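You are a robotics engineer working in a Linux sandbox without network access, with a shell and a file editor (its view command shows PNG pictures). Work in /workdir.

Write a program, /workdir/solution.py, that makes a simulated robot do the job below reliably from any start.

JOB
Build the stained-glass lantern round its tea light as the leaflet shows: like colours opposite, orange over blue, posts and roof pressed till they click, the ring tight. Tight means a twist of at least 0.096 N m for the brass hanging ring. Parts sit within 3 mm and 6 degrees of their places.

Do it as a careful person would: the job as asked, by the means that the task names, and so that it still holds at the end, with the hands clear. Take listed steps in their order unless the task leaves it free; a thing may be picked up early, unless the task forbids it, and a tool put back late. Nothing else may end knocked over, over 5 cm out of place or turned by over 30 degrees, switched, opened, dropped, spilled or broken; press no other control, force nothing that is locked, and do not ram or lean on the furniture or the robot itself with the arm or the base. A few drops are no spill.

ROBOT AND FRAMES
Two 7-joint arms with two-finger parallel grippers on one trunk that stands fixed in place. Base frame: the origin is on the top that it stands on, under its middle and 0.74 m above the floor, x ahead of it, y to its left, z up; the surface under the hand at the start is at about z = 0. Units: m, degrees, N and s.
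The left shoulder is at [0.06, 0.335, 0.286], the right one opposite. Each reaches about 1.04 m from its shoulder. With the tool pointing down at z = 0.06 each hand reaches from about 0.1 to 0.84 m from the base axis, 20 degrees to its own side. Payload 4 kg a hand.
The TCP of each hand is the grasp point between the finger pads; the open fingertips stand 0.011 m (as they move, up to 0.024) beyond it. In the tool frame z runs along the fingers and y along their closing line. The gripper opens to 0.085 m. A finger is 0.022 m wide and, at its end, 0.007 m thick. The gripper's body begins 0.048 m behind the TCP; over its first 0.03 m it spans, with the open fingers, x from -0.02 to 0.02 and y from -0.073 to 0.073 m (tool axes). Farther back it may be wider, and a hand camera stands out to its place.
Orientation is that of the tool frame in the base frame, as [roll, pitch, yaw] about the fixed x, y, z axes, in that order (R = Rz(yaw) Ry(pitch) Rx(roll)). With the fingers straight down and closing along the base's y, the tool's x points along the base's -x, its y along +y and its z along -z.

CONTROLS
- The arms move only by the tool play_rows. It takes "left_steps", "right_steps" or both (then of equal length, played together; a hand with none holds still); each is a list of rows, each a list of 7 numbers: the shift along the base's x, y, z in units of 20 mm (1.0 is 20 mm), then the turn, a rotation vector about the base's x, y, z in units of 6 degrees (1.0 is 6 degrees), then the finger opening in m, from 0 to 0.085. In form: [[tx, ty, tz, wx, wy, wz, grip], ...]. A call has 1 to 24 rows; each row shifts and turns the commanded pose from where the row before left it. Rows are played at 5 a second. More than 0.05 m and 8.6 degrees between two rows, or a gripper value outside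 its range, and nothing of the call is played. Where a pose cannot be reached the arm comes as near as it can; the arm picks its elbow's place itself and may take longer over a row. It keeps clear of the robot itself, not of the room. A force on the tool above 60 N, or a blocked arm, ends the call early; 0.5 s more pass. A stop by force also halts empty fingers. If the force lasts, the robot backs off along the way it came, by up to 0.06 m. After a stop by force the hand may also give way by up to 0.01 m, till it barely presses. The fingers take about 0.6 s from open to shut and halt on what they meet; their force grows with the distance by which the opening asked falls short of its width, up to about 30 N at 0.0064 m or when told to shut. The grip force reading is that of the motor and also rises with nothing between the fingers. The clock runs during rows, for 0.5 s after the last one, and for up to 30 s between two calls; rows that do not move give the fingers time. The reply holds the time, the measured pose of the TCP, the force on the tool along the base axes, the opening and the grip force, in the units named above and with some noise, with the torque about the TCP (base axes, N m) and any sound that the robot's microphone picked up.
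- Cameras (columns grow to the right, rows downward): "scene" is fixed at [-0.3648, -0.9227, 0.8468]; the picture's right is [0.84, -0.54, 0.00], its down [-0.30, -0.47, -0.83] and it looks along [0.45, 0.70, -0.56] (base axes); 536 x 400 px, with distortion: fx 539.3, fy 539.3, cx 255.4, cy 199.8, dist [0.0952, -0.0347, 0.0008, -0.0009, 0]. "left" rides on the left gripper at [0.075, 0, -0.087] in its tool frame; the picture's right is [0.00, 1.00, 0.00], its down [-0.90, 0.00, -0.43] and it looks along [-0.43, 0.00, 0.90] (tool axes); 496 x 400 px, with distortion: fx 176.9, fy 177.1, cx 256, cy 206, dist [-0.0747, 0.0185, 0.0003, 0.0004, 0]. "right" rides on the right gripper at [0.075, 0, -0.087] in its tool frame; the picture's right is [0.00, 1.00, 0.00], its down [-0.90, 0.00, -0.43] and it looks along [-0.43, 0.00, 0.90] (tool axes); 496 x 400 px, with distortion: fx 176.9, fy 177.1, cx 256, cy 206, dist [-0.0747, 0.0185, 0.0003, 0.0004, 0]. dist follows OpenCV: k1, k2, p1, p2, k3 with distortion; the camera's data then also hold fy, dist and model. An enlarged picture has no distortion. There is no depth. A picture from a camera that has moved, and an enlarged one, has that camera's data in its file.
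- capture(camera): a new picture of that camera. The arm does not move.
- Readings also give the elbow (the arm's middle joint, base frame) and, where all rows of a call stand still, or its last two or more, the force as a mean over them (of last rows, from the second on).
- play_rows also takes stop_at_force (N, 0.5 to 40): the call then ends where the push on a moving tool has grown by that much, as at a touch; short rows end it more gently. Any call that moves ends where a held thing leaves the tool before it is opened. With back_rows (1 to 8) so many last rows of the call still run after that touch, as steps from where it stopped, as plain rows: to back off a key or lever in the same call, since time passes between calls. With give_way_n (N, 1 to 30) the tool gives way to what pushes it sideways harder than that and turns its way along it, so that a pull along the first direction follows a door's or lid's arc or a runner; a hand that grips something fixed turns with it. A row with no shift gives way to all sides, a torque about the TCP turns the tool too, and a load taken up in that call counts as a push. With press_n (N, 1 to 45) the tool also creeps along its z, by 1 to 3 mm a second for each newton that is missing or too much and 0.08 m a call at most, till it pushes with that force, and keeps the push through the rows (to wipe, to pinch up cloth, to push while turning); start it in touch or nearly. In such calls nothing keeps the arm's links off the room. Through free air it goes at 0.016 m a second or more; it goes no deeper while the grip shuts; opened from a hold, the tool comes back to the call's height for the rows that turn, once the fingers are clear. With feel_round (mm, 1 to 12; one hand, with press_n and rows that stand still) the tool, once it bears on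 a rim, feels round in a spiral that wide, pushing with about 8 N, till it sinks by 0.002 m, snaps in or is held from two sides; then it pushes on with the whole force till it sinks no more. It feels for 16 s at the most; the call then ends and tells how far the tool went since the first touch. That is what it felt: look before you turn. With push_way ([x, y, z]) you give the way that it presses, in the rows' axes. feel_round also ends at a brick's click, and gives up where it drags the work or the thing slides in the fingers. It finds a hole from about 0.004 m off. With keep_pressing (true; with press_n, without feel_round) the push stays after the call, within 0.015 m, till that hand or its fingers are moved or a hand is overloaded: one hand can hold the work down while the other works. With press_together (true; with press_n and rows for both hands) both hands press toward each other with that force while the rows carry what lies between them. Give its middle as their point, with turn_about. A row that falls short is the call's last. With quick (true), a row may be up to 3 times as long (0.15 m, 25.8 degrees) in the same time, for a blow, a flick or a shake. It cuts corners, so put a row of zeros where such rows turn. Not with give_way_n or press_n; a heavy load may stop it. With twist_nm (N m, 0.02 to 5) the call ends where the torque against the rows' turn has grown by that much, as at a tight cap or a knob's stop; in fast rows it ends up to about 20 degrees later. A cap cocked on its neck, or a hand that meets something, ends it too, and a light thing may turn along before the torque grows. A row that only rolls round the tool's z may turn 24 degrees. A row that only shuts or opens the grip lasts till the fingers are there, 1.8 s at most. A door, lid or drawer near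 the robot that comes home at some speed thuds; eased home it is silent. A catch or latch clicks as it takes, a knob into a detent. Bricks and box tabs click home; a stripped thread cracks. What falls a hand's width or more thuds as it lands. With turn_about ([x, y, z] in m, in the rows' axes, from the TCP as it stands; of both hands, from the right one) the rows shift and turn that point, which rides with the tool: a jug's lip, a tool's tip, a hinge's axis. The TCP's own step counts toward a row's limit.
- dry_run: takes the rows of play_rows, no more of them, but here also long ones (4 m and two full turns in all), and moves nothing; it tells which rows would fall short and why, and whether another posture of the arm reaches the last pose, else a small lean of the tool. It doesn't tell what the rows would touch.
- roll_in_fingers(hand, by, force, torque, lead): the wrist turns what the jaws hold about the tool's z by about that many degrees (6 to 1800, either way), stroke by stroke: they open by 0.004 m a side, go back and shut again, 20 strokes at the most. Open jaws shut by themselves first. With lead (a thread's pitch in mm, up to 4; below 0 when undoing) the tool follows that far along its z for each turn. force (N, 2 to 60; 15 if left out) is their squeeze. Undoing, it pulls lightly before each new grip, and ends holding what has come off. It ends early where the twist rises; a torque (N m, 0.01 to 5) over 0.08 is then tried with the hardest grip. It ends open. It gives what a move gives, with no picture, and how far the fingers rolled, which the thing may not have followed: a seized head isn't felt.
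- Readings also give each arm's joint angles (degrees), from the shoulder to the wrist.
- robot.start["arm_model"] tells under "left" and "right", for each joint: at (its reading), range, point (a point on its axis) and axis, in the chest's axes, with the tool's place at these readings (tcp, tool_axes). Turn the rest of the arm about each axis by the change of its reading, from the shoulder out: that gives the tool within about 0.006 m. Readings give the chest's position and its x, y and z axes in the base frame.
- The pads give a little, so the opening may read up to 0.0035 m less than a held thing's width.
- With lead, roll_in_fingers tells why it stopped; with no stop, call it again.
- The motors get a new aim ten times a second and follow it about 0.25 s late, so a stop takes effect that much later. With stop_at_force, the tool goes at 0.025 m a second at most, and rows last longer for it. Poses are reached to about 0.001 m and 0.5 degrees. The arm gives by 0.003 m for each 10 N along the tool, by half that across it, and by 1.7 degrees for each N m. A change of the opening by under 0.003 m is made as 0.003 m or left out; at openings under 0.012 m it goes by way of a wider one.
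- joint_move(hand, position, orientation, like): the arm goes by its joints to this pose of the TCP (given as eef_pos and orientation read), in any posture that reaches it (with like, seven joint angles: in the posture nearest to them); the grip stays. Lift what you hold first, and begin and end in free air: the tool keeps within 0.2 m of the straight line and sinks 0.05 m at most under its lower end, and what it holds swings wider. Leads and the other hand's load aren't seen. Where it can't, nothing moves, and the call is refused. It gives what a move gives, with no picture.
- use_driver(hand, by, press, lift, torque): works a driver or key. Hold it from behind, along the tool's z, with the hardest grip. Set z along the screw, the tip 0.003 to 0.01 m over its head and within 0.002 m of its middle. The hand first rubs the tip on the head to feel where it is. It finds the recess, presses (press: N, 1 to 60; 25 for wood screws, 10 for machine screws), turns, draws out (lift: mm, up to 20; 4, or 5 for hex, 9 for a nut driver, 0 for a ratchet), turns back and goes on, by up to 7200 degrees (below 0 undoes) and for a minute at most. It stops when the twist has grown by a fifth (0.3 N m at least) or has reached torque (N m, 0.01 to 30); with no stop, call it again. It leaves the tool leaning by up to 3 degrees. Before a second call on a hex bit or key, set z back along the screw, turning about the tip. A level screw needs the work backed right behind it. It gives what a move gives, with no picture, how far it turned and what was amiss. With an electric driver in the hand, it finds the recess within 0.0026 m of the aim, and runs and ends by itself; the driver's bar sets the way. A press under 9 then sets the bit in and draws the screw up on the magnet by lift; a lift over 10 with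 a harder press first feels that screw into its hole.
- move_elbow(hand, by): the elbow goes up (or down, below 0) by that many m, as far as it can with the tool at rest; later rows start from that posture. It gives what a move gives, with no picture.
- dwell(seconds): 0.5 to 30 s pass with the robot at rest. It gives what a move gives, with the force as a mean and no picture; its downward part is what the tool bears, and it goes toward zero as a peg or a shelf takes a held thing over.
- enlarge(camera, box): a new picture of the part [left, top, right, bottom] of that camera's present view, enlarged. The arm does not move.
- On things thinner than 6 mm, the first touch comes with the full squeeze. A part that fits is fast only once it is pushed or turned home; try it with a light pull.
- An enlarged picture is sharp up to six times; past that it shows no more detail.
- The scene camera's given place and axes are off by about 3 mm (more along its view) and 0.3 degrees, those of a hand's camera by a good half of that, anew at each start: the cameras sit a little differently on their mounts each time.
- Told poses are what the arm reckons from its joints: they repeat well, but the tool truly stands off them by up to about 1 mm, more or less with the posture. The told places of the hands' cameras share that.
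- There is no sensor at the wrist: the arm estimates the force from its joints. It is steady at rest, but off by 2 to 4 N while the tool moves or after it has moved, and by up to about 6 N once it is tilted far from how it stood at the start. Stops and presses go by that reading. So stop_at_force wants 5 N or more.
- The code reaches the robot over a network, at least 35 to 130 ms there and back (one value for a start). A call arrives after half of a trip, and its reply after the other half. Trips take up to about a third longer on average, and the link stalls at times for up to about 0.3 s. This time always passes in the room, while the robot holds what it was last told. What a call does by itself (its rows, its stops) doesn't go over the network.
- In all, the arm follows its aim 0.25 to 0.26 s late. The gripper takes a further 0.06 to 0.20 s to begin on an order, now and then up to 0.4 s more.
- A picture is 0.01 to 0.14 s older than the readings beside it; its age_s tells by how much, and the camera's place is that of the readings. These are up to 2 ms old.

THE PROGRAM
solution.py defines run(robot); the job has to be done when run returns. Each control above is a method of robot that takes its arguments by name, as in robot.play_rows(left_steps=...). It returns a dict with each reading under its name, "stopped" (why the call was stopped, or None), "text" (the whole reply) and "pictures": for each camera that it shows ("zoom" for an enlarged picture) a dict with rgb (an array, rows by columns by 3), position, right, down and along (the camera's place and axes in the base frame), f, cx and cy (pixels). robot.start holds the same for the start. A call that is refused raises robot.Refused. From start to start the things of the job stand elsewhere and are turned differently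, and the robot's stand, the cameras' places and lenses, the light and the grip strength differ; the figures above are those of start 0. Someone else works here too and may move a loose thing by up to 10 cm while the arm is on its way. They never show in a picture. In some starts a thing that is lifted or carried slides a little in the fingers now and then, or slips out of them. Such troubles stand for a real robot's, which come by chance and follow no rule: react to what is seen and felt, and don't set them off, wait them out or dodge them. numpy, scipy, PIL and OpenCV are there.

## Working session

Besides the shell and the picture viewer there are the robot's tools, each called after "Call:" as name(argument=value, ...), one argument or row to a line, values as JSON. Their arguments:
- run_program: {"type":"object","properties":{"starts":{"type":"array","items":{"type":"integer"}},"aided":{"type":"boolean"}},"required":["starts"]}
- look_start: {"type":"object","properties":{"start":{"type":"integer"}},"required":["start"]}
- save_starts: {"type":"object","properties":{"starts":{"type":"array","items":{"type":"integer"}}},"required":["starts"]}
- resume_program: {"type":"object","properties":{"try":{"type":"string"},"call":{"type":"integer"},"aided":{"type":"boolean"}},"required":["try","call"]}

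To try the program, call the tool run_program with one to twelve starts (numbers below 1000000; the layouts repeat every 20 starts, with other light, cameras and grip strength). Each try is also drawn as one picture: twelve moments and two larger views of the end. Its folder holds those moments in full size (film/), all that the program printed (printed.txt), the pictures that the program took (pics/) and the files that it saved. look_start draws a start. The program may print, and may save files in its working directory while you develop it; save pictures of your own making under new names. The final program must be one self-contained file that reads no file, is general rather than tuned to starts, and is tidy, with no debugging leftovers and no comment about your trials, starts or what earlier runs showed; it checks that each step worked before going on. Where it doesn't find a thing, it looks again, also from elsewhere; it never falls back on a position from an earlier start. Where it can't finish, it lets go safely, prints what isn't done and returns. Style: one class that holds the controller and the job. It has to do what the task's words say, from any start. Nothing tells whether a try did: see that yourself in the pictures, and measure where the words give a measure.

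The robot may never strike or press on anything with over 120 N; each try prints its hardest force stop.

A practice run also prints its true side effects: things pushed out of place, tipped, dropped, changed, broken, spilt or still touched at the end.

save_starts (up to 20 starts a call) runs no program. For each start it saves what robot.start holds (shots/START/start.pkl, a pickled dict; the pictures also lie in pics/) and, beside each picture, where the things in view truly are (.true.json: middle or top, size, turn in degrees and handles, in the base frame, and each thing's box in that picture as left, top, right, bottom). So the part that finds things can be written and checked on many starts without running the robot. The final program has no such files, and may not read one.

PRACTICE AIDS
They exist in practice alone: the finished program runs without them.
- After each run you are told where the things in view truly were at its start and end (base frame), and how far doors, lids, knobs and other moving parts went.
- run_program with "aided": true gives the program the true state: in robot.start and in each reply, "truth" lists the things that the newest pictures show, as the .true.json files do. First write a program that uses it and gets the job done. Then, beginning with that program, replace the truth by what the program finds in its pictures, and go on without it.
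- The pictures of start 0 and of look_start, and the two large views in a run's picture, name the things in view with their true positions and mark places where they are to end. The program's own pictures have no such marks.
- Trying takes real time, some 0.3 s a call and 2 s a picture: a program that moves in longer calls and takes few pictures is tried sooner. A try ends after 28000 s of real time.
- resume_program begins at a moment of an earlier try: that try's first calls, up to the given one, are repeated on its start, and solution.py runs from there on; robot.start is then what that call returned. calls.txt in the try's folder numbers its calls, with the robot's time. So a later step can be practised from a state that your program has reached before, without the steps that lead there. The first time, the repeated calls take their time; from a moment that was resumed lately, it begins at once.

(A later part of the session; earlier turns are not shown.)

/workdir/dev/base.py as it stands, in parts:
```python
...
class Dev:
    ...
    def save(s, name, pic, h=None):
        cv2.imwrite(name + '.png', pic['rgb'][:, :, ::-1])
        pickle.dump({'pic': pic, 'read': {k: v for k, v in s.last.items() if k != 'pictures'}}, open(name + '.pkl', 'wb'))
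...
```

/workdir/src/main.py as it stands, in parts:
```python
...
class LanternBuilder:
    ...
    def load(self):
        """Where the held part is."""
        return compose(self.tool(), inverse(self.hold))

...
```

View /tmp/post602.png

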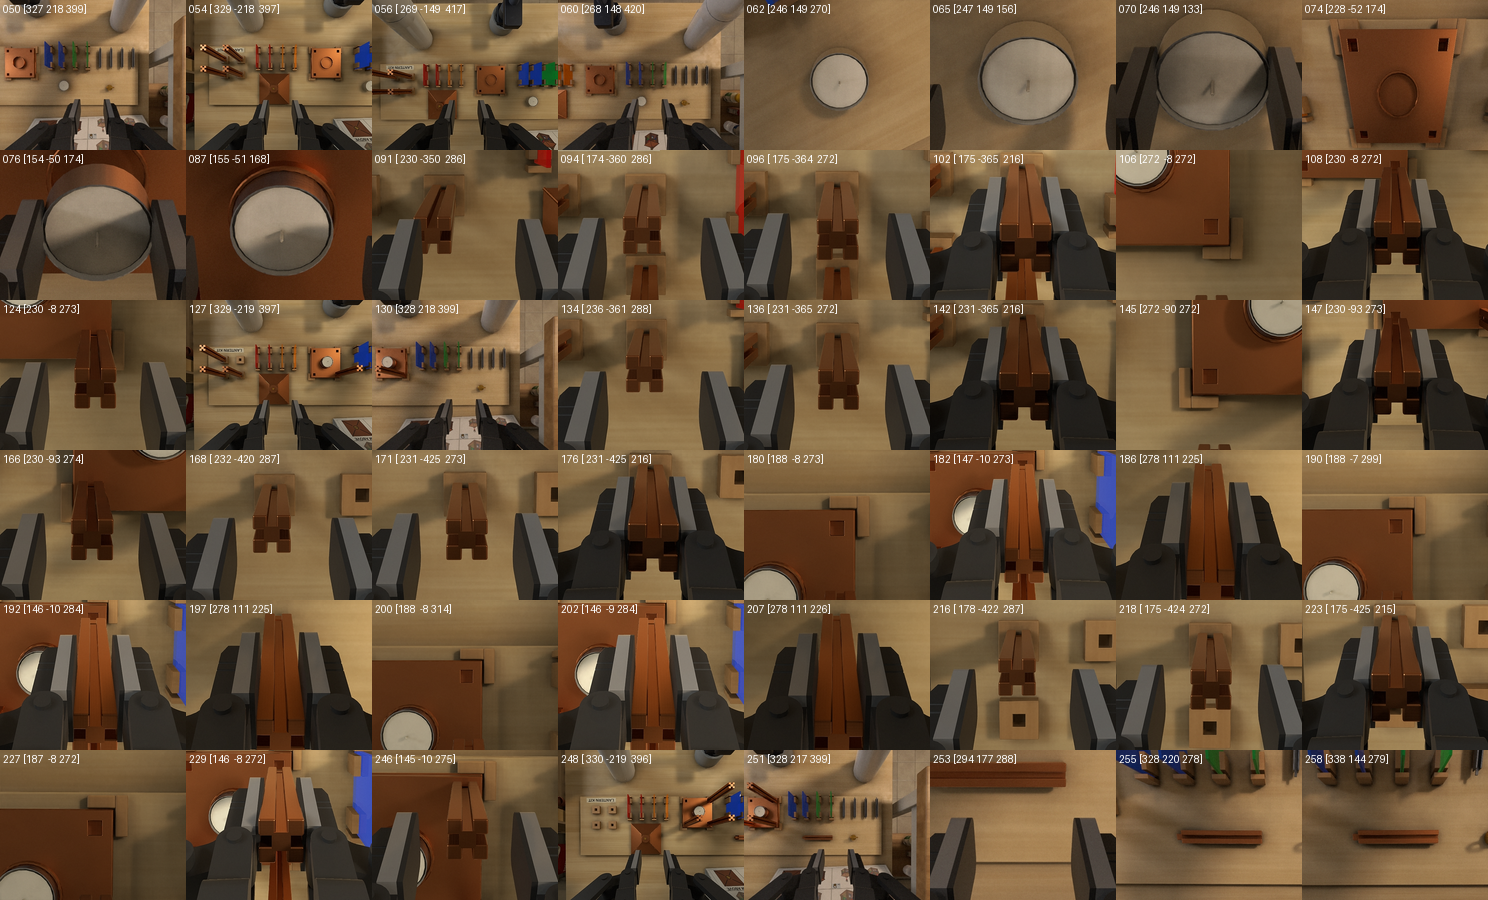

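View /tmp/post610.png

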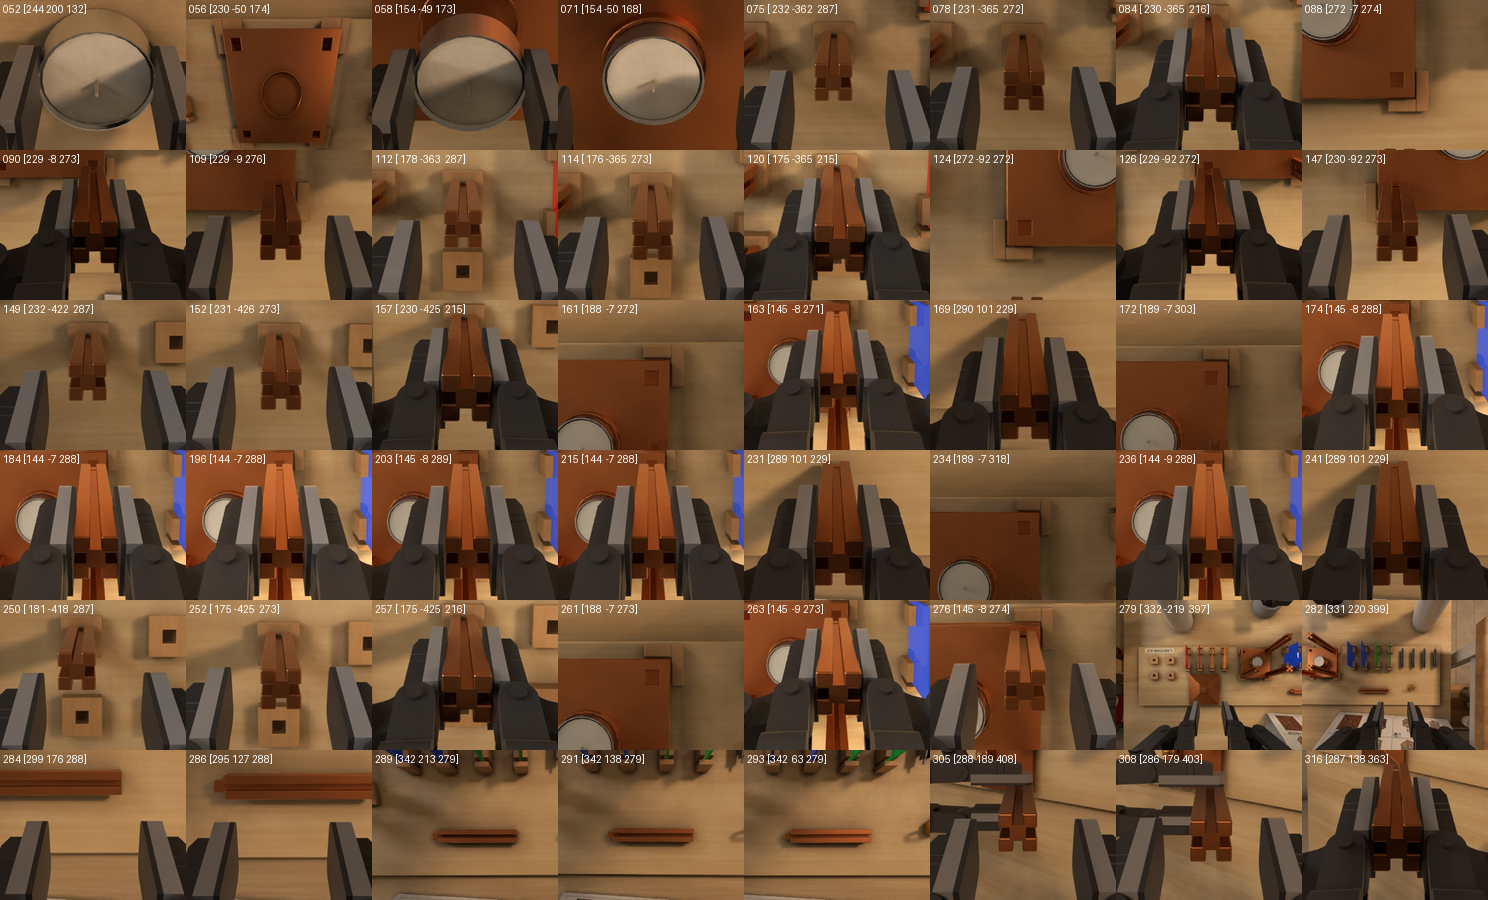

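Call:
run_program(
  starts=[612,613,614,615,616,617,618,619,620,621,622,623],
)

```text
start 612: the program ran to its end; ended at 905 s after 710 calls; force stops 0; side effects: none; picture: runs/041_start612/film.png
truly, at the start (base frame, m): white tea light middle [0.32, 0.2, 0.023], turned -90.0 degrees; tall blue pane middle [0.213, 0.065, 0.045], turned 0.0 degrees; grey glazing bar middle [0.213, 0.245, 0.028], turned 0.0 degrees; short orange pane middle [0.213, -0.165, 0.035], turned 0.0 degrees; tall blue pane middle [0.213, 0.11, 0.045], turned 0.0 degrees; grey glazing bar middle [0.213, 0.285, 0.028], turned 0.0 degrees; short orange pane middle [0.213, -0.21, 0.035], turned 0.0 degrees; tall green pane middle [0.213, 0.155, 0.045], turned 0.0 degrees; grey glazing bar middle [0.213, 0.325, 0.028], turned 0.0 degrees; short red pane middle [0.213, -0.255, 0.035], turned 0.0 degrees; tall green pane middle [0.213, 0.2, 0.045], turned 0.0 degrees; grey glazing bar middle [0.213, 0.365, 0.028], turned 0.0 degrees; short red pane middle [0.213, -0.3, 0.035], turned 0.0 degrees; grooved lantern post middle [0.273, -0.365, 0.073], turned -90.0 degrees; grooved lantern post middle [0.273, -0.425, 0.073], turned -90.0 degrees; grooved lantern post middle [0.217, -0.365, 0.073], turned -90.0 degrees
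truly, at the end (base frame, m): white tea light middle [0.231, -0.05, 0.037], turned -90.0 degrees; tall blue pane middle [0.189, -0.049, 0.059], turned 90.0 degrees; grey glazing bar middle [0.273, -0.049, 0.09], turned 90.0 degrees; short orange pane middle [0.188, -0.05, 0.111], turned -90.0 degrees; tall blue pane middle [0.272, -0.05, 0.059], turned 90.0 degrees; grey glazing bar middle [0.188, -0.05, 0.09], turned 90.0 degrees; short orange pane middle [0.273, -0.049, 0.111], turned -90.0 degrees; tall green pane middle [0.23, -0.007, 0.059], turned 0.0 degrees; grey glazing bar middle [0.23, -0.092, 0.09], turned 0.0 degrees; short red pane middle [0.23, -0.091, 0.111], turned 0.0 degrees; tall green pane middle [0.231, -0.092, 0.059], turned 0.0 degrees; grey glazing bar middle [0.23, -0.008, 0.09], turned 0.0 degrees; short red pane middle [0.231, -0.008, 0.111], turned 0.0 degrees; grooved lantern post middle [0.189, -0.008, 0.077], turned -90.0 degrees; grooved lantern post middle [0.272, -0.092, 0.077], turned -90.0 degrees; grooved lantern post middle [0.188, -0.092, 0.077], turned -90.0 degrees
The lantern is built.

start 613: the program ran to its end; ended at 1035 s after 736 calls; force stops 0; side effects: none; picture: runs/041_start613/film.png
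truly, at the start (base frame, m): white tea light middle [0.32, 0.2, 0.023], turned -90.0 degrees; tall blue pane middle [0.213, 0.065, 0.045], turned 0.0 degrees; grey glazing bar middle [0.213, 0.245, 0.028], turned 0.0 degrees; short orange pane middle [0.213, -0.165, 0.035], turned 0.0 degrees; tall blue pane middle [0.213, 0.11, 0.045], turned 0.0 degrees; grey glazing bar middle [0.213, 0.285, 0.028], turned 0.0 degrees; short orange pane middle [0.213, -0.21, 0.035], turned 0.0 degrees; tall green pane middle [0.213, 0.155, 0.045], turned 0.0 degrees; grey glazing bar middle [0.213, 0.325, 0.028], turned 0.0 degrees; short red pane middle [0.213, -0.255, 0.035], turned 0.0 degrees; tall green pane middle [0.213, 0.2, 0.045], turned 0.0 degrees; grey glazing bar middle [0.213, 0.365, 0.028], turned 0.0 degrees; short red pane middle [0.213, -0.3, 0.035], turned 0.0 degrees; grooved lantern post middle [0.273, -0.365, 0.073], turned -90.0 degrees; grooved lantern post middle [0.273, -0.425, 0.073], turned -90.0 degrees; grooved lantern post middle [0.217, -0.365, 0.073], turned -90.0 degrees
truly, at the end (base frame, m): white tea light middle [0.23, -0.05, 0.037], turned -80.0 degrees; tall blue pane middle [0.272, -0.05, 0.059], turned 90.0 degrees; grey glazing bar middle [0.272, -0.05, 0.09], turned 90.0 degrees; short orange pane middle [0.188, -0.05, 0.111], turned -90.0 degrees; tall blue pane middle [0.188, -0.05, 0.059], turned 91.0 degrees; grey glazing bar middle [0.188, -0.049, 0.09], turned 90.0 degrees; short orange pane middle [0.272, -0.05, 0.111], turned -90.0 degrees; tall green pane middle [0.23, -0.007, 0.059], turned 0.0 degrees; grey glazing bar middle [0.23, -0.091, 0.09], turned 0.0 degrees; short red pane middle [0.23, -0.092, 0.111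], turned 0.0 degrees; tall green pane middle [0.23, -0.091, 0.059], turned 0.0 degrees; grey glazing bar middle [0.23, -0.007, 0.09], turned 0.0 degrees; short red pane middle [0.231, -0.008, 0.111], turned 0.0 degrees; grooved lantern post middle [0.188, -0.007, 0.077], turned -90.0 degrees; grooved lantern post middle [0.272, -0.091, 0.077], turned -90.0 degrees; grooved lantern post middle [0.188, -0.092, 0.077], turned -90.0 degrees
The blue pane has slipped out of the fingers.
The blue pane has slid in the fingers.
The green pane has slid in the fingers.
The glazing bar has slid in the fingers.
The red pane has slid in the fingers.
The ring has slipped out of the fingers.
Stopped: no ring could be found and picked up.
Not done: ring.

start 614: the program ran to its end; ended at 933 s after 712 calls; force stops 0; side effects: none; picture: runs/041_start614/film.png
truly, at the start (base frame, m): white tea light middle [0.32, 0.2, 0.023], turned -90.0 degrees; tall blue pane middle [0.213, 0.065, 0.045], turned 0.0 degrees; grey glazing bar middle [0.213, 0.245, 0.028], turned 0.0 degrees; short orange pane middle [0.213, -0.165, 0.035], turned 0.0 degrees; tall blue pane middle [0.213, 0.11, 0.045], turned 0.0 degrees; grey glazing bar middle [0.213, 0.285, 0.028], turned 0.0 degrees; short orange pane middle [0.213, -0.21, 0.035], turned 0.0 degrees; tall green pane middle [0.213, 0.155, 0.045], turned 0.0 degrees; grey glazing bar middle [0.213, 0.325, 0.028], turned 0.0 degrees; short red pane middle [0.213, -0.255, 0.035], turned 0.0 degrees; tall green pane middle [0.213, 0.2, 0.045], turned 0.0 degrees; grey glazing bar middle [0.213, 0.365, 0.028], turned 0.0 degrees; short red pane middle [0.213, -0.3, 0.035], turned 0.0 degrees; grooved lantern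 post middle [0.273, -0.365, 0.073], turned -90.0 degrees; grooved lantern post middle [0.273, -0.425, 0.073], turned -90.0 degrees; grooved lantern post middle [0.217, -0.365, 0.073], turned -90.0 degrees
truly, at the end (base frame, m): white tea light middle [0.231, -0.05, 0.037], turned -90.0 degrees; tall blue pane middle [0.189, -0.05, 0.059], turned 90.0 degrees; grey glazing bar middle [0.272, -0.05, 0.09], turned 90.0 degrees; short orange pane middle [0.188, -0.05, 0.111], turned -90.0 degrees; tall blue pane middle [0.273, -0.05, 0.059], turned 90.0 degrees; grey glazing bar middle [0.189, -0.05, 0.09], turned 90.0 degrees; short orange pane middle [0.272, -0.05, 0.111], turned -90.0 degrees; tall green pane middle [0.23, -0.008, 0.059], turned 0.0 degrees; grey glazing bar middle [0.231, -0.092, 0.09], turned 0.0 degrees; short red pane middle [0.231, -0.091, 0.111], turned 0.0 degrees; tall green pane middle [0.23, -0.091, 0.059], turned 0.0 degrees; grey glazing bar middle [0.23, -0.008, 0.09], turned 0.0 degrees; grooved lantern post middle [0.272, -0.092, 0.077], turned -90.0 degrees; grooved lantern post middle [0.188, -0.092, 0.077], turned -90.0 degrees; copper lantern roof middle [0.23, -0.05, 0.158], turned -90.0 degrees; brass hanging ring middle [0.23, -0.05, 0.202], turned 0.0 degrees
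The lantern is built.

start 615: the program ran to its end; ended at 1009 s after 790 calls; force stops 0; side effects: none; picture: runs/041_start615/film.png
truly, at the start (base frame, m): white tea light middle [0.32, 0.2, 0.023], turned -90.0 degrees; tall blue pane middle [0.213, 0.065, 0.045], turned 0.0 degrees; grey glazing bar middle [0.213, 0.245, 0.028], turned 0.0 degrees; short orange pane middle [0.213, -0.165, 0.035], turned 0.0 degrees; tall blue pane middle [0.213, 0.11, 0.045], turned 0.0 degrees; grey glazing bar middle [0.213, 0.285, 0.028], turned 0.0 degrees; short orange pane middle [0.213, -0.21, 0.035], turned 0.0 degrees; tall green pane middle [0.213, 0.155, 0.045], turned 0.0 degrees; grey glazing bar middle [0.213, 0.325, 0.028], turned 0.0 degrees; short red pane middle [0.213, -0.255, 0.035], turned 0.0 degrees; tall green pane middle [0.213, 0.2, 0.045], turned 0.0 degrees; grey glazing bar middle [0.213, 0.365, 0.028], turned 0.0 degrees; short red pane middle [0.213, -0.3, 0.035], turned 0.0 degrees; grooved lantern post middle [0.273, -0.365, 0.073], turned -90.0 degrees; grooved lantern post middle [0.273, -0.425, 0.073], turned -90.0 degrees; grooved lantern post middle [0.217, -0.365, 0.073], turned -90.0 degrees
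truly, at the end (base frame, m): white tea light middle [0.23, -0.049, 0.037], turned -90.0 degrees; tall blue pane middle [0.188, -0.05, 0.059], turned 90.0 degrees; grey glazing bar middle [0.272, -0.051, 0.09], turned 90.0 degrees; short orange pane middle [0.188, -0.05, 0.111], turned -90.0 degrees; tall blue pane middle [0.272, -0.05, 0.059], turned 89.0 degrees; grey glazing bar middle [0.188, -0.05, 0.09], turned 90.0 degrees; short orange pane middle [0.272, -0.051, 0.111], turned -90.0 degrees; tall green pane middle [0.231, -0.008, 0.059], turned 0.0 degrees; grey glazing bar middle [0.23, -0.092, 0.09], turned 0.0 degrees; short red pane middle [0.229, -0.092, 0.111], turned 0.0 degrees; tall green pane middle [0.229, -0.092, 0.059], turned 0.0 degrees; grey glazing bar middle [0.23, -0.008, 0.09], turned 0.0 degrees; grooved lantern post middle [0.188, -0.008, 0.077], turned -91.0 degrees; grooved lantern post middle [0.272, -0.092, 0.077], turned -90.0 degrees; grooved lantern post middle [0.188, -0.092, 0.077], turned -90.0 degrees; copper lantern roof middle [0.23, -0.05, 0.158], turned -91.0 degrees
The lantern is built.

start 616: the program ran to its end; ended at 1119 s after 838 calls; force stops 0; side effects: none; picture: runs/041_start616/film.png
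truly, at the start (base frame, m): white tea light middle [0.32, 0.2, 0.023], turned -90.0 degrees; tall blue pane middle [0.213, 0.065, 0.045], turned 0.0 degrees; grey glazing bar middle [0.213, 0.245, 0.028], turned 0.0 degrees; short orange pane middle [0.213, -0.165, 0.035], turned 0.0 degrees; tall blue pane middle [0.213, 0.11, 0.045], turned 0.0 degrees; grey glazing bar middle [0.213, 0.285, 0.028], turned 0.0 degrees; short orange pane middle [0.213, -0.21, 0.035], turned 0.0 degrees; tall green pane middle [0.213, 0.155, 0.045], turned 0.0 degrees; grey glazing bar middle [0.213, 0.325, 0.028], turned 0.0 degrees; short red pane middle [0.213, -0.255, 0.035], turned 0.0 degrees; tall green pane middle [0.213, 0.2, 0.045], turned 0.0 degrees; grey glazing bar middle [0.213, 0.365, 0.028], turned 0.0 degrees; short red pane middle [0.213, -0.3, 0.035], turned 0.0 degrees; grooved lantern post middle [0.273, -0.365, 0.073], turned -90.0 degrees; grooved lantern post middle [0.273, -0.425, 0.073], turned -90.0 degrees; grooved lantern post middle [0.217, -0.365, 0.073], turned -90.0 degrees
truly, at the end (base frame, m): white tea light middle [0.23, -0.05, 0.037], turned -90.0 degrees; tall blue pane middle [0.188, -0.05, 0.059], turned 89.0 degrees; grey glazing bar middle [0.272, -0.051, 0.09], turned 89.0 degrees; short orange pane middle [0.188, -0.05, 0.111], turned -90.0 degrees; tall blue pane middle [0.272, -0.05, 0.059], turned 89.0 degrees; grey glazing bar middle [0.188, -0.05, 0.09], turned 90.0 degrees; short orange pane middle [0.272, -0.051, 0.111], turned -91.0 degrees; tall green pane middle [0.229, -0.092, 0.059], turned 0.0 degrees; grey glazing bar middle [0.23, -0.093, 0.09], turned 0.0 degrees; short red pane middle [0.23, -0.093, 0.111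], turned 0.0 degrees; tall green pane middle [0.231, -0.008, 0.059], turned 0.0 degrees; grey glazing bar middle [0.23, -0.008, 0.09], turned -1.0 degrees; short red pane middle [0.23, -0.008, 0.111], turned 0.0 degrees; grooved lantern post middle [0.272, -0.092, 0.077], turned -91.0 degrees; grooved lantern post middle [0.188, -0.092, 0.077], turned -90.0 degrees; copper lantern roof middle [0.23, -0.05, 0.158], turned -90.0 degrees
The post has slid in the fingers.
The blue pane has slid in the fingers.
The blue pane has slid in the fingers.
The green pane has slid in the fingers.
The green pane has slipped out of the fingers.
The green pane has slid in the fingers.
The glazing bar has slid in the fingers.
The lantern is built.

start 617: the program ran to its end; ended at 1062 s after 772 calls; force stops 0; side effects: none; picture: runs/041_start617/film.png
truly, at the start (base frame, m): white tea light middle [0.32, 0.2, 0.023], turned -90.0 degrees; tall blue pane middle [0.213, 0.065, 0.045], turned 0.0 degrees; grey glazing bar middle [0.213, 0.245, 0.028], turned 0.0 degrees; short orange pane middle [0.213, -0.165, 0.035], turned 0.0 degrees; tall blue pane middle [0.213, 0.11, 0.045], turned 0.0 degrees; grey glazing bar middle [0.213, 0.285, 0.028], turned 0.0 degrees; short orange pane middle [0.213, -0.21, 0.035], turned 0.0 degrees; tall green pane middle [0.213, 0.155, 0.045], turned 0.0 degrees; grey glazing bar middle [0.213, 0.325, 0.028], turned 0.0 degrees; short red pane middle [0.213, -0.255, 0.035], turned 0.0 degrees; tall green pane middle [0.213, 0.2, 0.045], turned 0.0 degrees; grey glazing bar middle [0.213, 0.365, 0.028], turned 0.0 degrees; short red pane middle [0.213, -0.3, 0.035], turned 0.0 degrees; grooved lantern post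 middle [0.273, -0.365, 0.073], turned -90.0 degrees; grooved lantern post middle [0.273, -0.425, 0.073], turned -90.0 degrees; grooved lantern post middle [0.217, -0.365, 0.073], turned -90.0 degrees
truly, at the end (base frame, m): white tea light middle [0.23, -0.05, 0.037], turned -89.0 degrees; tall blue pane middle [0.188, -0.049, 0.059], turned 90.0 degrees; grey glazing bar middle [0.272, -0.049, 0.09], turned 90.0 degrees; short orange pane middle [0.187, -0.049, 0.111], turned -90.0 degrees; tall blue pane middle [0.272, -0.049, 0.059], turned 90.0 degrees; grey glazing bar middle [0.188, -0.049, 0.09], turned 90.0 degrees; short orange pane middle [0.272, -0.049, 0.111], turned -90.0 degrees; tall green pane middle [0.23, -0.008, 0.059], turned 0.0 degrees; grey glazing bar middle [0.229, -0.091, 0.09], turned 0.0 degrees; short red pane middle [0.229, -0.092, 0.111], turned 0.0 degrees; tall green pane middle [0.229, -0.091, 0.059], turned 0.0 degrees; grey glazing bar middle [0.229, -0.008, 0.09], turned 0.0 degrees; grooved lantern post middle [0.272, -0.091, 0.077], turned -89.0 degrees; grooved lantern post middle [0.188, -0.091, 0.077], turned -89.0 degrees; copper lantern roof middle [0.23, -0.049, 0.158], turned -90.0 degrees; brass hanging ring middle [0.23, -0.049, 0.202], turned -2.0 degrees
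The lantern is built.

start 618: the program ran to its end; ended at 956 s after 684 calls; force stops 0; side effects: none; picture: runs/041_start618/film.png
truly, at the start (base frame, m): white tea light middle [0.32, 0.2, 0.023], turned -90.0 degrees; tall blue pane middle [0.213, 0.065, 0.045], turned 0.0 degrees; grey glazing bar middle [0.213, 0.245, 0.028], turned 0.0 degrees; short orange pane middle [0.213, -0.165, 0.035], turned 0.0 degrees; tall blue pane middle [0.213, 0.11, 0.045], turned 0.0 degrees; grey glazing bar middle [0.213, 0.285, 0.028], turned 0.0 degrees; short orange pane middle [0.213, -0.21, 0.035], turned 0.0 degrees; tall green pane middle [0.213, 0.155, 0.045], turned 0.0 degrees; grey glazing bar middle [0.213, 0.325, 0.028], turned 0.0 degrees; short red pane middle [0.213, -0.255, 0.035], turned 0.0 degrees; tall green pane middle [0.213, 0.2, 0.045], turned 0.0 degrees; grey glazing bar middle [0.213, 0.365, 0.028], turned 0.0 degrees; short red pane middle [0.213, -0.3, 0.035], turned 0.0 degrees; grooved lantern post middle [0.273, -0.365, 0.073], turned -90.0 degrees; grooved lantern post middle [0.273, -0.425, 0.073], turned -90.0 degrees; grooved lantern post middle [0.217, -0.365, 0.073], turned -90.0 degrees
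truly, at the end (base frame, m): white tea light middle [0.23, -0.05, 0.037], turned -90.0 degrees; tall blue pane middle [0.188, -0.05, 0.059], turned 90.0 degrees; grey glazing bar middle [0.272, -0.049, 0.09], turned 90.0 degrees; short orange pane middle [0.189, -0.049, 0.111], turned -90.0 degrees; tall blue pane middle [0.272, -0.049, 0.059], turned 90.0 degrees; grey glazing bar middle [0.188, -0.049, 0.09], turned 90.0 degrees; short orange pane middle [0.272, -0.049, 0.111], turned -90.0 degrees; tall green pane middle [0.23, -0.007, 0.059], turned 0.0 degrees; grey glazing bar middle [0.23, -0.092, 0.09], turned 0.0 degrees; short red pane middle [0.23, -0.092, 0.111], turned 0.0 degrees; tall green pane middle [0.23, -0.092, 0.059], turned 0.0 degrees; grey glazing bar middle [0.23, -0.008, 0.09], turned 0.0 degrees; grooved lantern post middle [0.188, -0.007, 0.077], turned -90.0 degrees; grooved lantern post middle [0.272, -0.092, 0.077], turned -90.0 degrees; grooved lantern post middle [0.188, -0.091, 0.077], turned -90.0 degrees; copper lantern roof middle [0.23, -0.05, 0.158], turned -90.0 degrees
The lantern is built.

start 619: the program ran to its end; ended at 920 s after 714 calls; force stops 0; side effects: none; picture: runs/041_start619/film.png
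truly, at the start (base frame, m): white tea light middle [0.32, 0.2, 0.023], turned -90.0 degrees; tall blue pane middle [0.213, 0.065, 0.045], turned 0.0 degrees; grey glazing bar middle [0.213, 0.245, 0.028], turned 0.0 degrees; short orange pane middle [0.213, -0.165, 0.035], turned 0.0 degrees; tall blue pane middle [0.213, 0.11, 0.045], turned 0.0 degrees; grey glazing bar middle [0.213, 0.285, 0.028], turned 0.0 degrees; short orange pane middle [0.213, -0.21, 0.035], turned 0.0 degrees; tall green pane middle [0.213, 0.155, 0.045], turned 0.0 degrees; grey glazing bar middle [0.213, 0.325, 0.028], turned 0.0 degrees; short red pane middle [0.213, -0.255, 0.035], turned 0.0 degrees; tall green pane middle [0.213, 0.2, 0.045], turned 0.0 degrees; grey glazing bar middle [0.213, 0.365, 0.028], turned 0.0 degrees; short red pane middle [0.213, -0.3, 0.035], turned 0.0 degrees; grooved lantern post middle [0.273, -0.365, 0.073], turned -90.0 degrees; grooved lantern post middle [0.273, -0.425, 0.073], turned -90.0 degrees; grooved lantern post middle [0.217, -0.365, 0.073], turned -90.0 degrees
truly, at the end (base frame, m): white tea light middle [0.23, -0.05, 0.037], turned -101.0 degrees; tall blue pane middle [0.189, -0.05, 0.059], turned 90.0 degrees; grey glazing bar middle [0.272, -0.049, 0.09], turned 90.0 degrees; short orange pane middle [0.189, -0.05, 0.111], turned -90.0 degrees; tall blue pane middle [0.272, -0.05, 0.059], turned 90.0 degrees; grey glazing bar middle [0.189, -0.05, 0.09], turned 90.0 degrees; short orange pane middle [0.272, -0.049, 0.111], turned -90.0 degrees; tall green pane middle [0.23, -0.008, 0.059], turned 0.0 degrees; grey glazing bar middle [0.23, -0.092, 0.09], turned 0.0 degrees; short red pane middle [0.23, -0.091, 0.111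], turned 0.0 degrees; tall green pane middle [0.23, -0.092, 0.059], turned 0.0 degrees; grey glazing bar middle [0.23, -0.008, 0.09], turned 0.0 degrees; grooved lantern post middle [0.189, -0.007, 0.077], turned -90.0 degrees; grooved lantern post middle [0.272, -0.092, 0.077], turned -90.0 degrees; grooved lantern post middle [0.188, -0.091, 0.077], turned -90.0 degrees; copper lantern roof middle [0.23, -0.05, 0.158], turned -90.0 degrees
The post has slid in the fingers.
The roof has slid in the fingers.
The lantern is built.

start 620: the program ran to its end; ended at 973 s after 728 calls; force stops 0; side effects: none; picture: runs/041_start620/film.png
truly, at the start (base frame, m): white tea light middle [0.32, 0.2, 0.023], turned -90.0 degrees; tall blue pane middle [0.213, 0.065, 0.045], turned 0.0 degrees; grey glazing bar middle [0.213, 0.245, 0.028], turned 0.0 degrees; short orange pane middle [0.213, -0.165, 0.035], turned 0.0 degrees; tall blue pane middle [0.213, 0.11, 0.045], turned 0.0 degrees; grey glazing bar middle [0.213, 0.285, 0.028], turned 0.0 degrees; short orange pane middle [0.213, -0.21, 0.035], turned 0.0 degrees; tall green pane middle [0.213, 0.155, 0.045], turned 0.0 degrees; grey glazing bar middle [0.213, 0.325, 0.028], turned 0.0 degrees; short red pane middle [0.213, -0.255, 0.035], turned 0.0 degrees; tall green pane middle [0.213, 0.2, 0.045], turned 0.0 degrees; grey glazing bar middle [0.213, 0.365, 0.028], turned 0.0 degrees; short red pane middle [0.213, -0.3, 0.035], turned 0.0 degrees; grooved lantern post middle [0.273, -0.365, 0.073], turned -90.0 degrees; grooved lantern post middle [0.273, -0.425, 0.073], turned -90.0 degrees; grooved lantern post middle [0.217, -0.365, 0.073], turned -90.0 degrees
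truly, at the end (base frame, m): white tea light middle [0.231, -0.05, 0.037], turned 147.0 degrees; tall blue pane middle [0.188, -0.05, 0.059], turned 89.0 degrees; grey glazing bar middle [0.272, -0.051, 0.09], turned 89.0 degrees; short orange pane middle [0.188, -0.05, 0.111], turned -91.0 degrees; tall blue pane middle [0.272, -0.05, 0.059], turned 89.0 degrees; grey glazing bar middle [0.188, -0.05, 0.09], turned 89.0 degrees; short orange pane middle [0.272, -0.051, 0.111], turned -91.0 degrees; tall green pane middle [0.23, -0.008, 0.059], turned -1.0 degrees; grey glazing bar middle [0.229, -0.092, 0.09], turned -1.0 degrees; short red pane middle [0.229, -0.092, 0.111], turned -1.0 degrees; tall green pane middle [0.23, -0.092, 0.059], turned 0.0 degrees; grey glazing bar middle [0.231, -0.008, 0.09], turned -1.0 degrees; short red pane middle [0.231, -0.007, 0.111], turned -1.0 degrees; grooved lantern post middle [0.272, -0.008, 0.077], turned -91.0 degrees; grooved lantern post middle [0.188, -0.007, 0.077], turned -90.0 degrees; grooved lantern post middle [0.272, -0.092, 0.077], turned -90.0 degrees
The post has slid in the fingers.
The post has slid in the fingers.
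The blue pane has slid in the fingers.
The lantern is built.

start 621: the program ran to its end; ended at 926 s after 712 calls; force stops 0; side effects: none; picture: runs/041_start621/film.png
truly, at the start (base frame, m): white tea light middle [0.32, 0.2, 0.023], turned -90.0 degrees; tall blue pane middle [0.213, 0.065, 0.045], turned 0.0 degrees; grey glazing bar middle [0.213, 0.245, 0.028], turned 0.0 degrees; short orange pane middle [0.213, -0.165, 0.035], turned 0.0 degrees; tall blue pane middle [0.213, 0.11, 0.045], turned 0.0 degrees; grey glazing bar middle [0.213, 0.285, 0.028], turned 0.0 degrees; short orange pane middle [0.213, -0.21, 0.035], turned 0.0 degrees; tall green pane middle [0.213, 0.155, 0.045], turned 0.0 degrees; grey glazing bar middle [0.213, 0.325, 0.028], turned 0.0 degrees; short red pane middle [0.213, -0.255, 0.035], turned 0.0 degrees; tall green pane middle [0.213, 0.2, 0.045], turned 0.0 degrees; grey glazing bar middle [0.213, 0.365, 0.028], turned 0.0 degrees; short red pane middle [0.213, -0.3, 0.035], turned 0.0 degrees; grooved lantern post middle [0.273, -0.365, 0.073], turned -90.0 degrees; grooved lantern post middle [0.273, -0.425, 0.073], turned -90.0 degrees; grooved lantern post middle [0.217, -0.365, 0.073], turned -90.0 degrees
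truly, at the end (base frame, m): white tea light middle [0.231, -0.05, 0.037], turned -104.0 degrees; tall blue pane middle [0.188, -0.05, 0.059], turned 90.0 degrees; grey glazing bar middle [0.272, -0.05, 0.09], turned 90.0 degrees; short orange pane middle [0.188, -0.05, 0.111], turned -90.0 degrees; tall blue pane middle [0.272, -0.049, 0.059], turned 90.0 degrees; grey glazing bar middle [0.188, -0.05, 0.09], turned 90.0 degrees; short orange pane middle [0.272, -0.05, 0.111], turned -90.0 degrees; tall green pane middle [0.23, -0.008, 0.059], turned 0.0 degrees; grey glazing bar middle [0.23, -0.092, 0.09], turned 0.0 degrees; short red pane middle [0.23, -0.091, 0.111], turned 0.0 degrees; tall green pane middle [0.23, -0.092, 0.059], turned 0.0 degrees; grey glazing bar middle [0.23, -0.007, 0.09], turned 0.0 degrees; grooved lantern post middle [0.188, -0.008, 0.077], turned -90.0 degrees; grooved lantern post middle [0.272, -0.092, 0.077], turned -90.0 degrees; grooved lantern post middle [0.188, -0.092, 0.077], turned -91.0 degrees; copper lantern roof middle [0.23, -0.05, 0.158], turned -90.0 degrees
The blue pane has slid in the fingers.
The lantern is built.

start 622: the program ran to its end; ended at 934 s after 712 calls; force stops 0; side effects: none; picture: runs/041_start622/film.png
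truly, at the start (base frame, m): white tea light middle [0.32, 0.2, 0.023], turned -90.0 degrees; tall blue pane middle [0.213, 0.065, 0.045], turned 0.0 degrees; grey glazing bar middle [0.213, 0.245, 0.028], turned 0.0 degrees; short orange pane middle [0.213, -0.165, 0.035], turned 0.0 degrees; tall blue pane middle [0.213, 0.11, 0.045], turned 0.0 degrees; grey glazing bar middle [0.213, 0.285, 0.028], turned 0.0 degrees; short orange pane middle [0.213, -0.21, 0.035], turned 0.0 degrees; tall green pane middle [0.213, 0.155, 0.045], turned 0.0 degrees; grey glazing bar middle [0.213, 0.325, 0.028], turned 0.0 degrees; short red pane middle [0.213, -0.255, 0.035], turned 0.0 degrees; tall green pane middle [0.213, 0.2, 0.045], turned 0.0 degrees; grey glazing bar middle [0.213, 0.365, 0.028], turned 0.0 degrees; short red pane middle [0.213, -0.3, 0.035], turned 0.0 degrees; grooved lantern post middle [0.273, -0.365, 0.073], turned -90.0 degrees; grooved lantern post middle [0.273, -0.425, 0.073], turned -90.0 degrees; grooved lantern post middle [0.217, -0.365, 0.073], turned -90.0 degrees
truly, at the end (base frame, m): white tea light middle [0.23, -0.051, 0.037], turned -90.0 degrees; tall blue pane middle [0.188, -0.05, 0.059], turned 90.0 degrees; grey glazing bar middle [0.272, -0.05, 0.09], turned 89.0 degrees; short orange pane middle [0.188, -0.05, 0.111], turned -91.0 degrees; tall blue pane middle [0.272, -0.05, 0.059], turned 90.0 degrees; grey glazing bar middle [0.188, -0.05, 0.09], turned 89.0 degrees; short orange pane middle [0.272, -0.05, 0.111], turned -91.0 degrees; tall green pane middle [0.23, -0.008, 0.059], turned -1.0 degrees; grey glazing bar middle [0.229, -0.092, 0.09], turned -1.0 degrees; short red pane middle [0.229, -0.092, 0.111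], turned -1.0 degrees; tall green pane middle [0.23, -0.092, 0.059], turned -1.0 degrees; grey glazing bar middle [0.23, -0.008, 0.09], turned -1.0 degrees; grooved lantern post middle [0.188, -0.008, 0.077], turned -90.0 degrees; grooved lantern post middle [0.272, -0.092, 0.077], turned -90.0 degrees; grooved lantern post middle [0.188, -0.092, 0.077], turned -90.0 degrees; copper lantern roof middle [0.23, -0.05, 0.158], turned -90.0 degrees
The lantern is built.

start 623: the program ran to its end; ended at 1004 s after 744 calls; force stops 0; side effects: none; picture: runs/041_start623/film.png
truly, at the start (base frame, m): white tea light middle [0.32, 0.2, 0.023], turned -90.0 degrees; tall blue pane middle [0.213, 0.065, 0.045], turned 0.0 degrees; grey glazing bar middle [0.213, 0.245, 0.028], turned 0.0 degrees; short orange pane middle [0.213, -0.165, 0.035], turned 0.0 degrees; tall blue pane middle [0.213, 0.11, 0.045], turned 0.0 degrees; grey glazing bar middle [0.213, 0.285, 0.028], turned 0.0 degrees; short orange pane middle [0.213, -0.21, 0.035], turned 0.0 degrees; tall green pane middle [0.213, 0.155, 0.045], turned 0.0 degrees; grey glazing bar middle [0.213, 0.325, 0.028], turned 0.0 degrees; short red pane middle [0.213, -0.255, 0.035], turned 0.0 degrees; tall green pane middle [0.213, 0.2, 0.045], turned 0.0 degrees; grey glazing bar middle [0.213, 0.365, 0.028], turned 0.0 degrees; short red pane middle [0.213, -0.3, 0.035], turned 0.0 degrees; grooved lantern post middle [0.273, -0.365, 0.073], turned -90.0 degrees; grooved lantern post middle [0.273, -0.425, 0.073], turned -90.0 degrees; grooved lantern post middle [0.217, -0.365, 0.073], turned -90.0 degrees
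truly, at the end (base frame, m): white tea light middle [0.231, -0.05, 0.037], turned -90.0 degrees; tall blue pane middle [0.188, -0.05, 0.059], turned 90.0 degrees; grey glazing bar middle [0.273, -0.05, 0.09], turned 90.0 degrees; short orange pane middle [0.189, -0.05, 0.111], turned -90.0 degrees; tall blue pane middle [0.272, -0.05, 0.059], turned 90.0 degrees; grey glazing bar middle [0.188, -0.049, 0.09], turned 90.0 degrees; short orange pane middle [0.273, -0.05, 0.111], turned -90.0 degrees; tall green pane middle [0.23, -0.007, 0.059], turned 0.0 degrees; grey glazing bar middle [0.231, -0.092, 0.09], turned 0.0 degrees; short red pane middle [0.231, -0.091, 0.111], turned 0.0 degrees; tall green pane middle [0.231, -0.092, 0.059], turned 0.0 degrees; grey glazing bar middle [0.23, -0.008, 0.09], turned 0.0 degrees; short red pane middle [0.231, -0.007, 0.111], turned 0.0 degrees; grooved lantern post middle [0.189, -0.008, 0.077], turned -90.0 degrees; grooved lantern post middle [0.272, -0.092, 0.077], turned -90.0 degrees; grooved lantern post middle [0.188, -0.092, 0.077], turned -90.0 degrees
The lantern is built.
```

```bash
cd /workdir; python3 - <<'EOF'
from PIL import Image, ImageDraw
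import glob, json, numpy as np
pics = sorted(glob.glob('runs/041_start613/pics/*_zoom.png'), key=lambda p: int(p.split('/')[-1].split('_')[0]))[-30:]
sheet = Image.new('RGB', (6 * 248, 5 * 200))
for j, p in enumerate(pics):
    im = Image.open(p).convert('RGB').resize((248, 200), Image.LANCZOS)
    c = json.load(open(p[:-3] + 'json'))
    ImageDraw.Draw(im).text((3, 3), p.split('/')[-1][:3] + ' ' + str((1000 * np.array(c['position'])).round().astype(int)), fill=(255, 255, 255))
    sheet.paste(im, (248 * (j % 6), 200 * (j // 6)))
sheet.save('/tmp/r613.png')
EOF
```

```text
(no output)
```

View /tmp/r613.png

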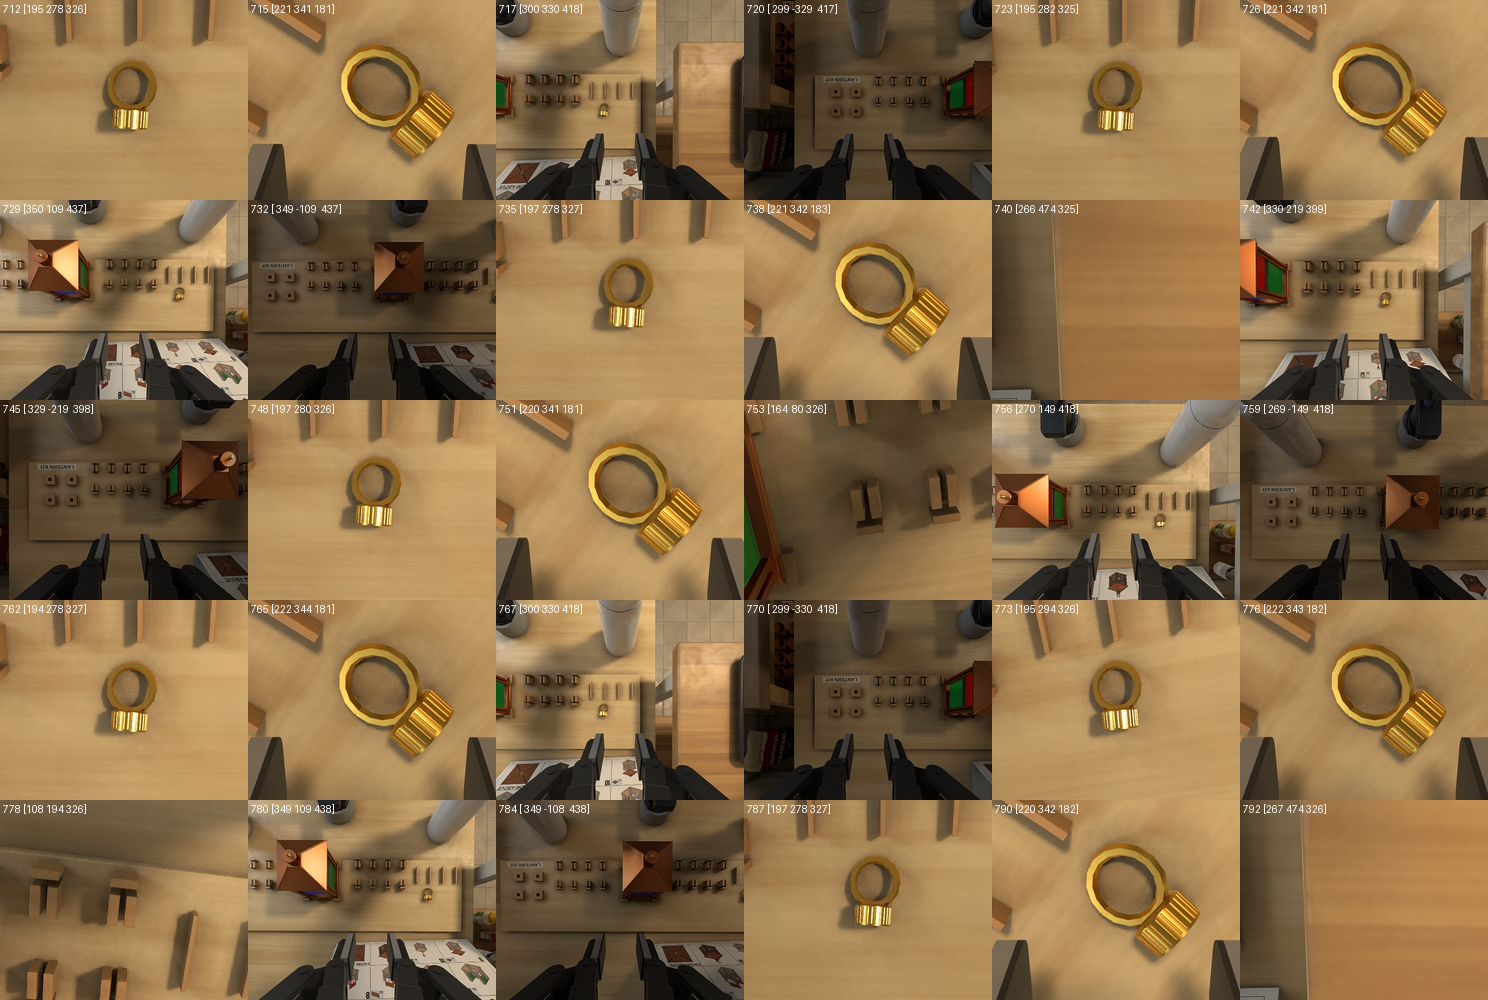

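View /workdir/runs/041_start613/film.png

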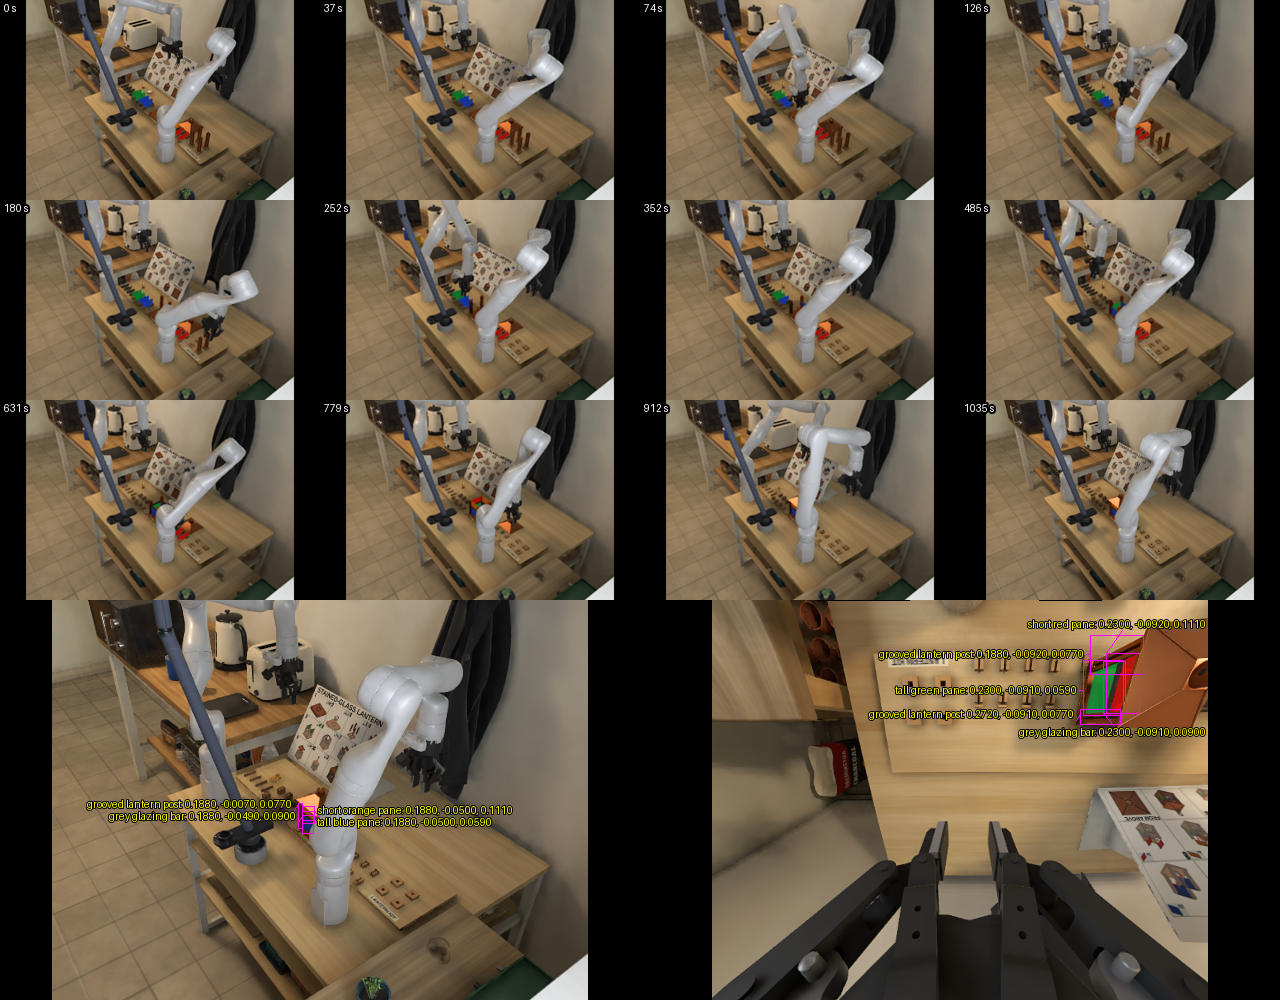

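```bash
cd /workdir; cp solution.py src/main_v13.py; grep -l cycle runs/*/printed.txt | head -20; grep -h cycle runs/*/printed.txt | head -30 | cut -c1-170; grep -l 'DROP' runs/*/log.txt | tr '\n' ' '; cat runs/041_start613/pics/715_zoom.json; ls runs/041_start613/pics | grep zoom.png | tail -42 | tr '\n' ' '; tail -130 runs/041_start613/calls.txt | awk '{print $1,$4}' | tr '\n' ';' | cut -c1-900
```

```text
runs/025_start0/log.txt runs/025_start1/log.txt runs/025_start10/log.txt runs/025_start11/log.txt runs/025_start2/log.txt runs/025_start3/log.txt runs/025_start4/log.txt runs/025_start5/log.txt runs/025_start6/log.txt runs/025_start7/log.txt runs/025_start8/log.txt runs/025_start9/log.txt runs/027_start0/log.txt runs/027_start1/log.txt runs/027_start10/log.txt runs/027_start12/log.txt runs/027_start2/log.txt runs/027_start3/log.txt runs/027_start4/log.txt runs/027_start5/log.txt runs/027_start6/log.txt runs/027_start7/log.txt runs/027_start8/log.txt runs/027_start9/log.txt runs/029_start0/log.txt runs/029_start1/log.txt runs/029_start10/log.txt runs/029_start11/log.txt runs/029_start12/log.txt runs/029_start2/log.txt runs/029_start3/log.txt runs/029_start4/log.txt runs/029_start5/log.txt runs/029_start6/log.txt runs/029_start7/log.txt runs/029_start8/log.txt runs/030_start10/log.txt runs/030_start2/log.txt runs/030_start4/log.txt runs/030_start7/log.txt runs/030_start8/log.txt runs/030_start9/log.txt {"position": [0.2208, 0.3408, 0.181], "right": [0.8206, 0.5716, 0.0021], "down": [0.5145, -0.7403, 0.4327], "along": [0.2489, -0.3539, -0.9015], "f": 1033.7, "cx": 262.8, "cy": 188.1, "age_s": 0.022}650_zoom.png 672_zoom.png 675_zoom.png 679_zoom.png 684_zoom.png 692_zoom.png 694_zoom.png 697_zoom.png 700_zoom.png 704_zoom.png 706_zoom.png 709_zoom.png 712_zoom.png 715_zoom.png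 717_zoom.png 720_zoom.png 723_zoom.png 726_zoom.png 729_zoom.png 732_zoom.png 735_zoom.png 738_zoom.png 740_zoom.png 742_zoom.png 745_zoom.png 748_zoom.png 751_zoom.png 753_zoom.png 756_zoom.png 759_zoom.png 762_zoom.png 765_zoom.png 767_zoom.png 770_zoom.png 773_zoom.png 776_zoom.png 778_zoom.png 780_zoom.png 784_zoom.png 787_zoom.png 790_zoom.png 792_zoom.png 607 play_rows;608 play_rows;609 play_rows;610 play_rows;611 play_rows;612 play_rows;613 play_rows;614 play_rows;615 play_rows;616 play_rows;617 play_rows;618 play_rows;619 enlarge;620 play_rows;621 play_rows;622 enlarge;623 play_rows;624 play_rows;625 enlarge;626 play_rows;627 play_rows;628 play_rows;629 play_rows;630 enlarge;631 play_rows;632 play_rows;633 play_rows;634 play_rows;635 play_rows;636 play_rows;637 play_rows;638 enlarge;639 play_rows;640 enlarge;641 play_rows;642 play_rows;643 enlarge;644 play_rows;645 play_rows;646 enlarge;647 play_rows;648 play_rows;649 enlarge;650 play_rows;651 enlarge;652 play_rows;653 play_rows;654 enlarge;655 play_rows;656 play_rows;657 enlarge;658 play_rows;659 play_rows;660 enlarge;661 play_rows;662 enlarge;663 play_rows;664 play_rows;665 enlarge;666 play_rows;667 play_rows;668 enlarge;669 play_rows;670 play_rows;671 enlarge;672 play_rows;673 enlarg
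```

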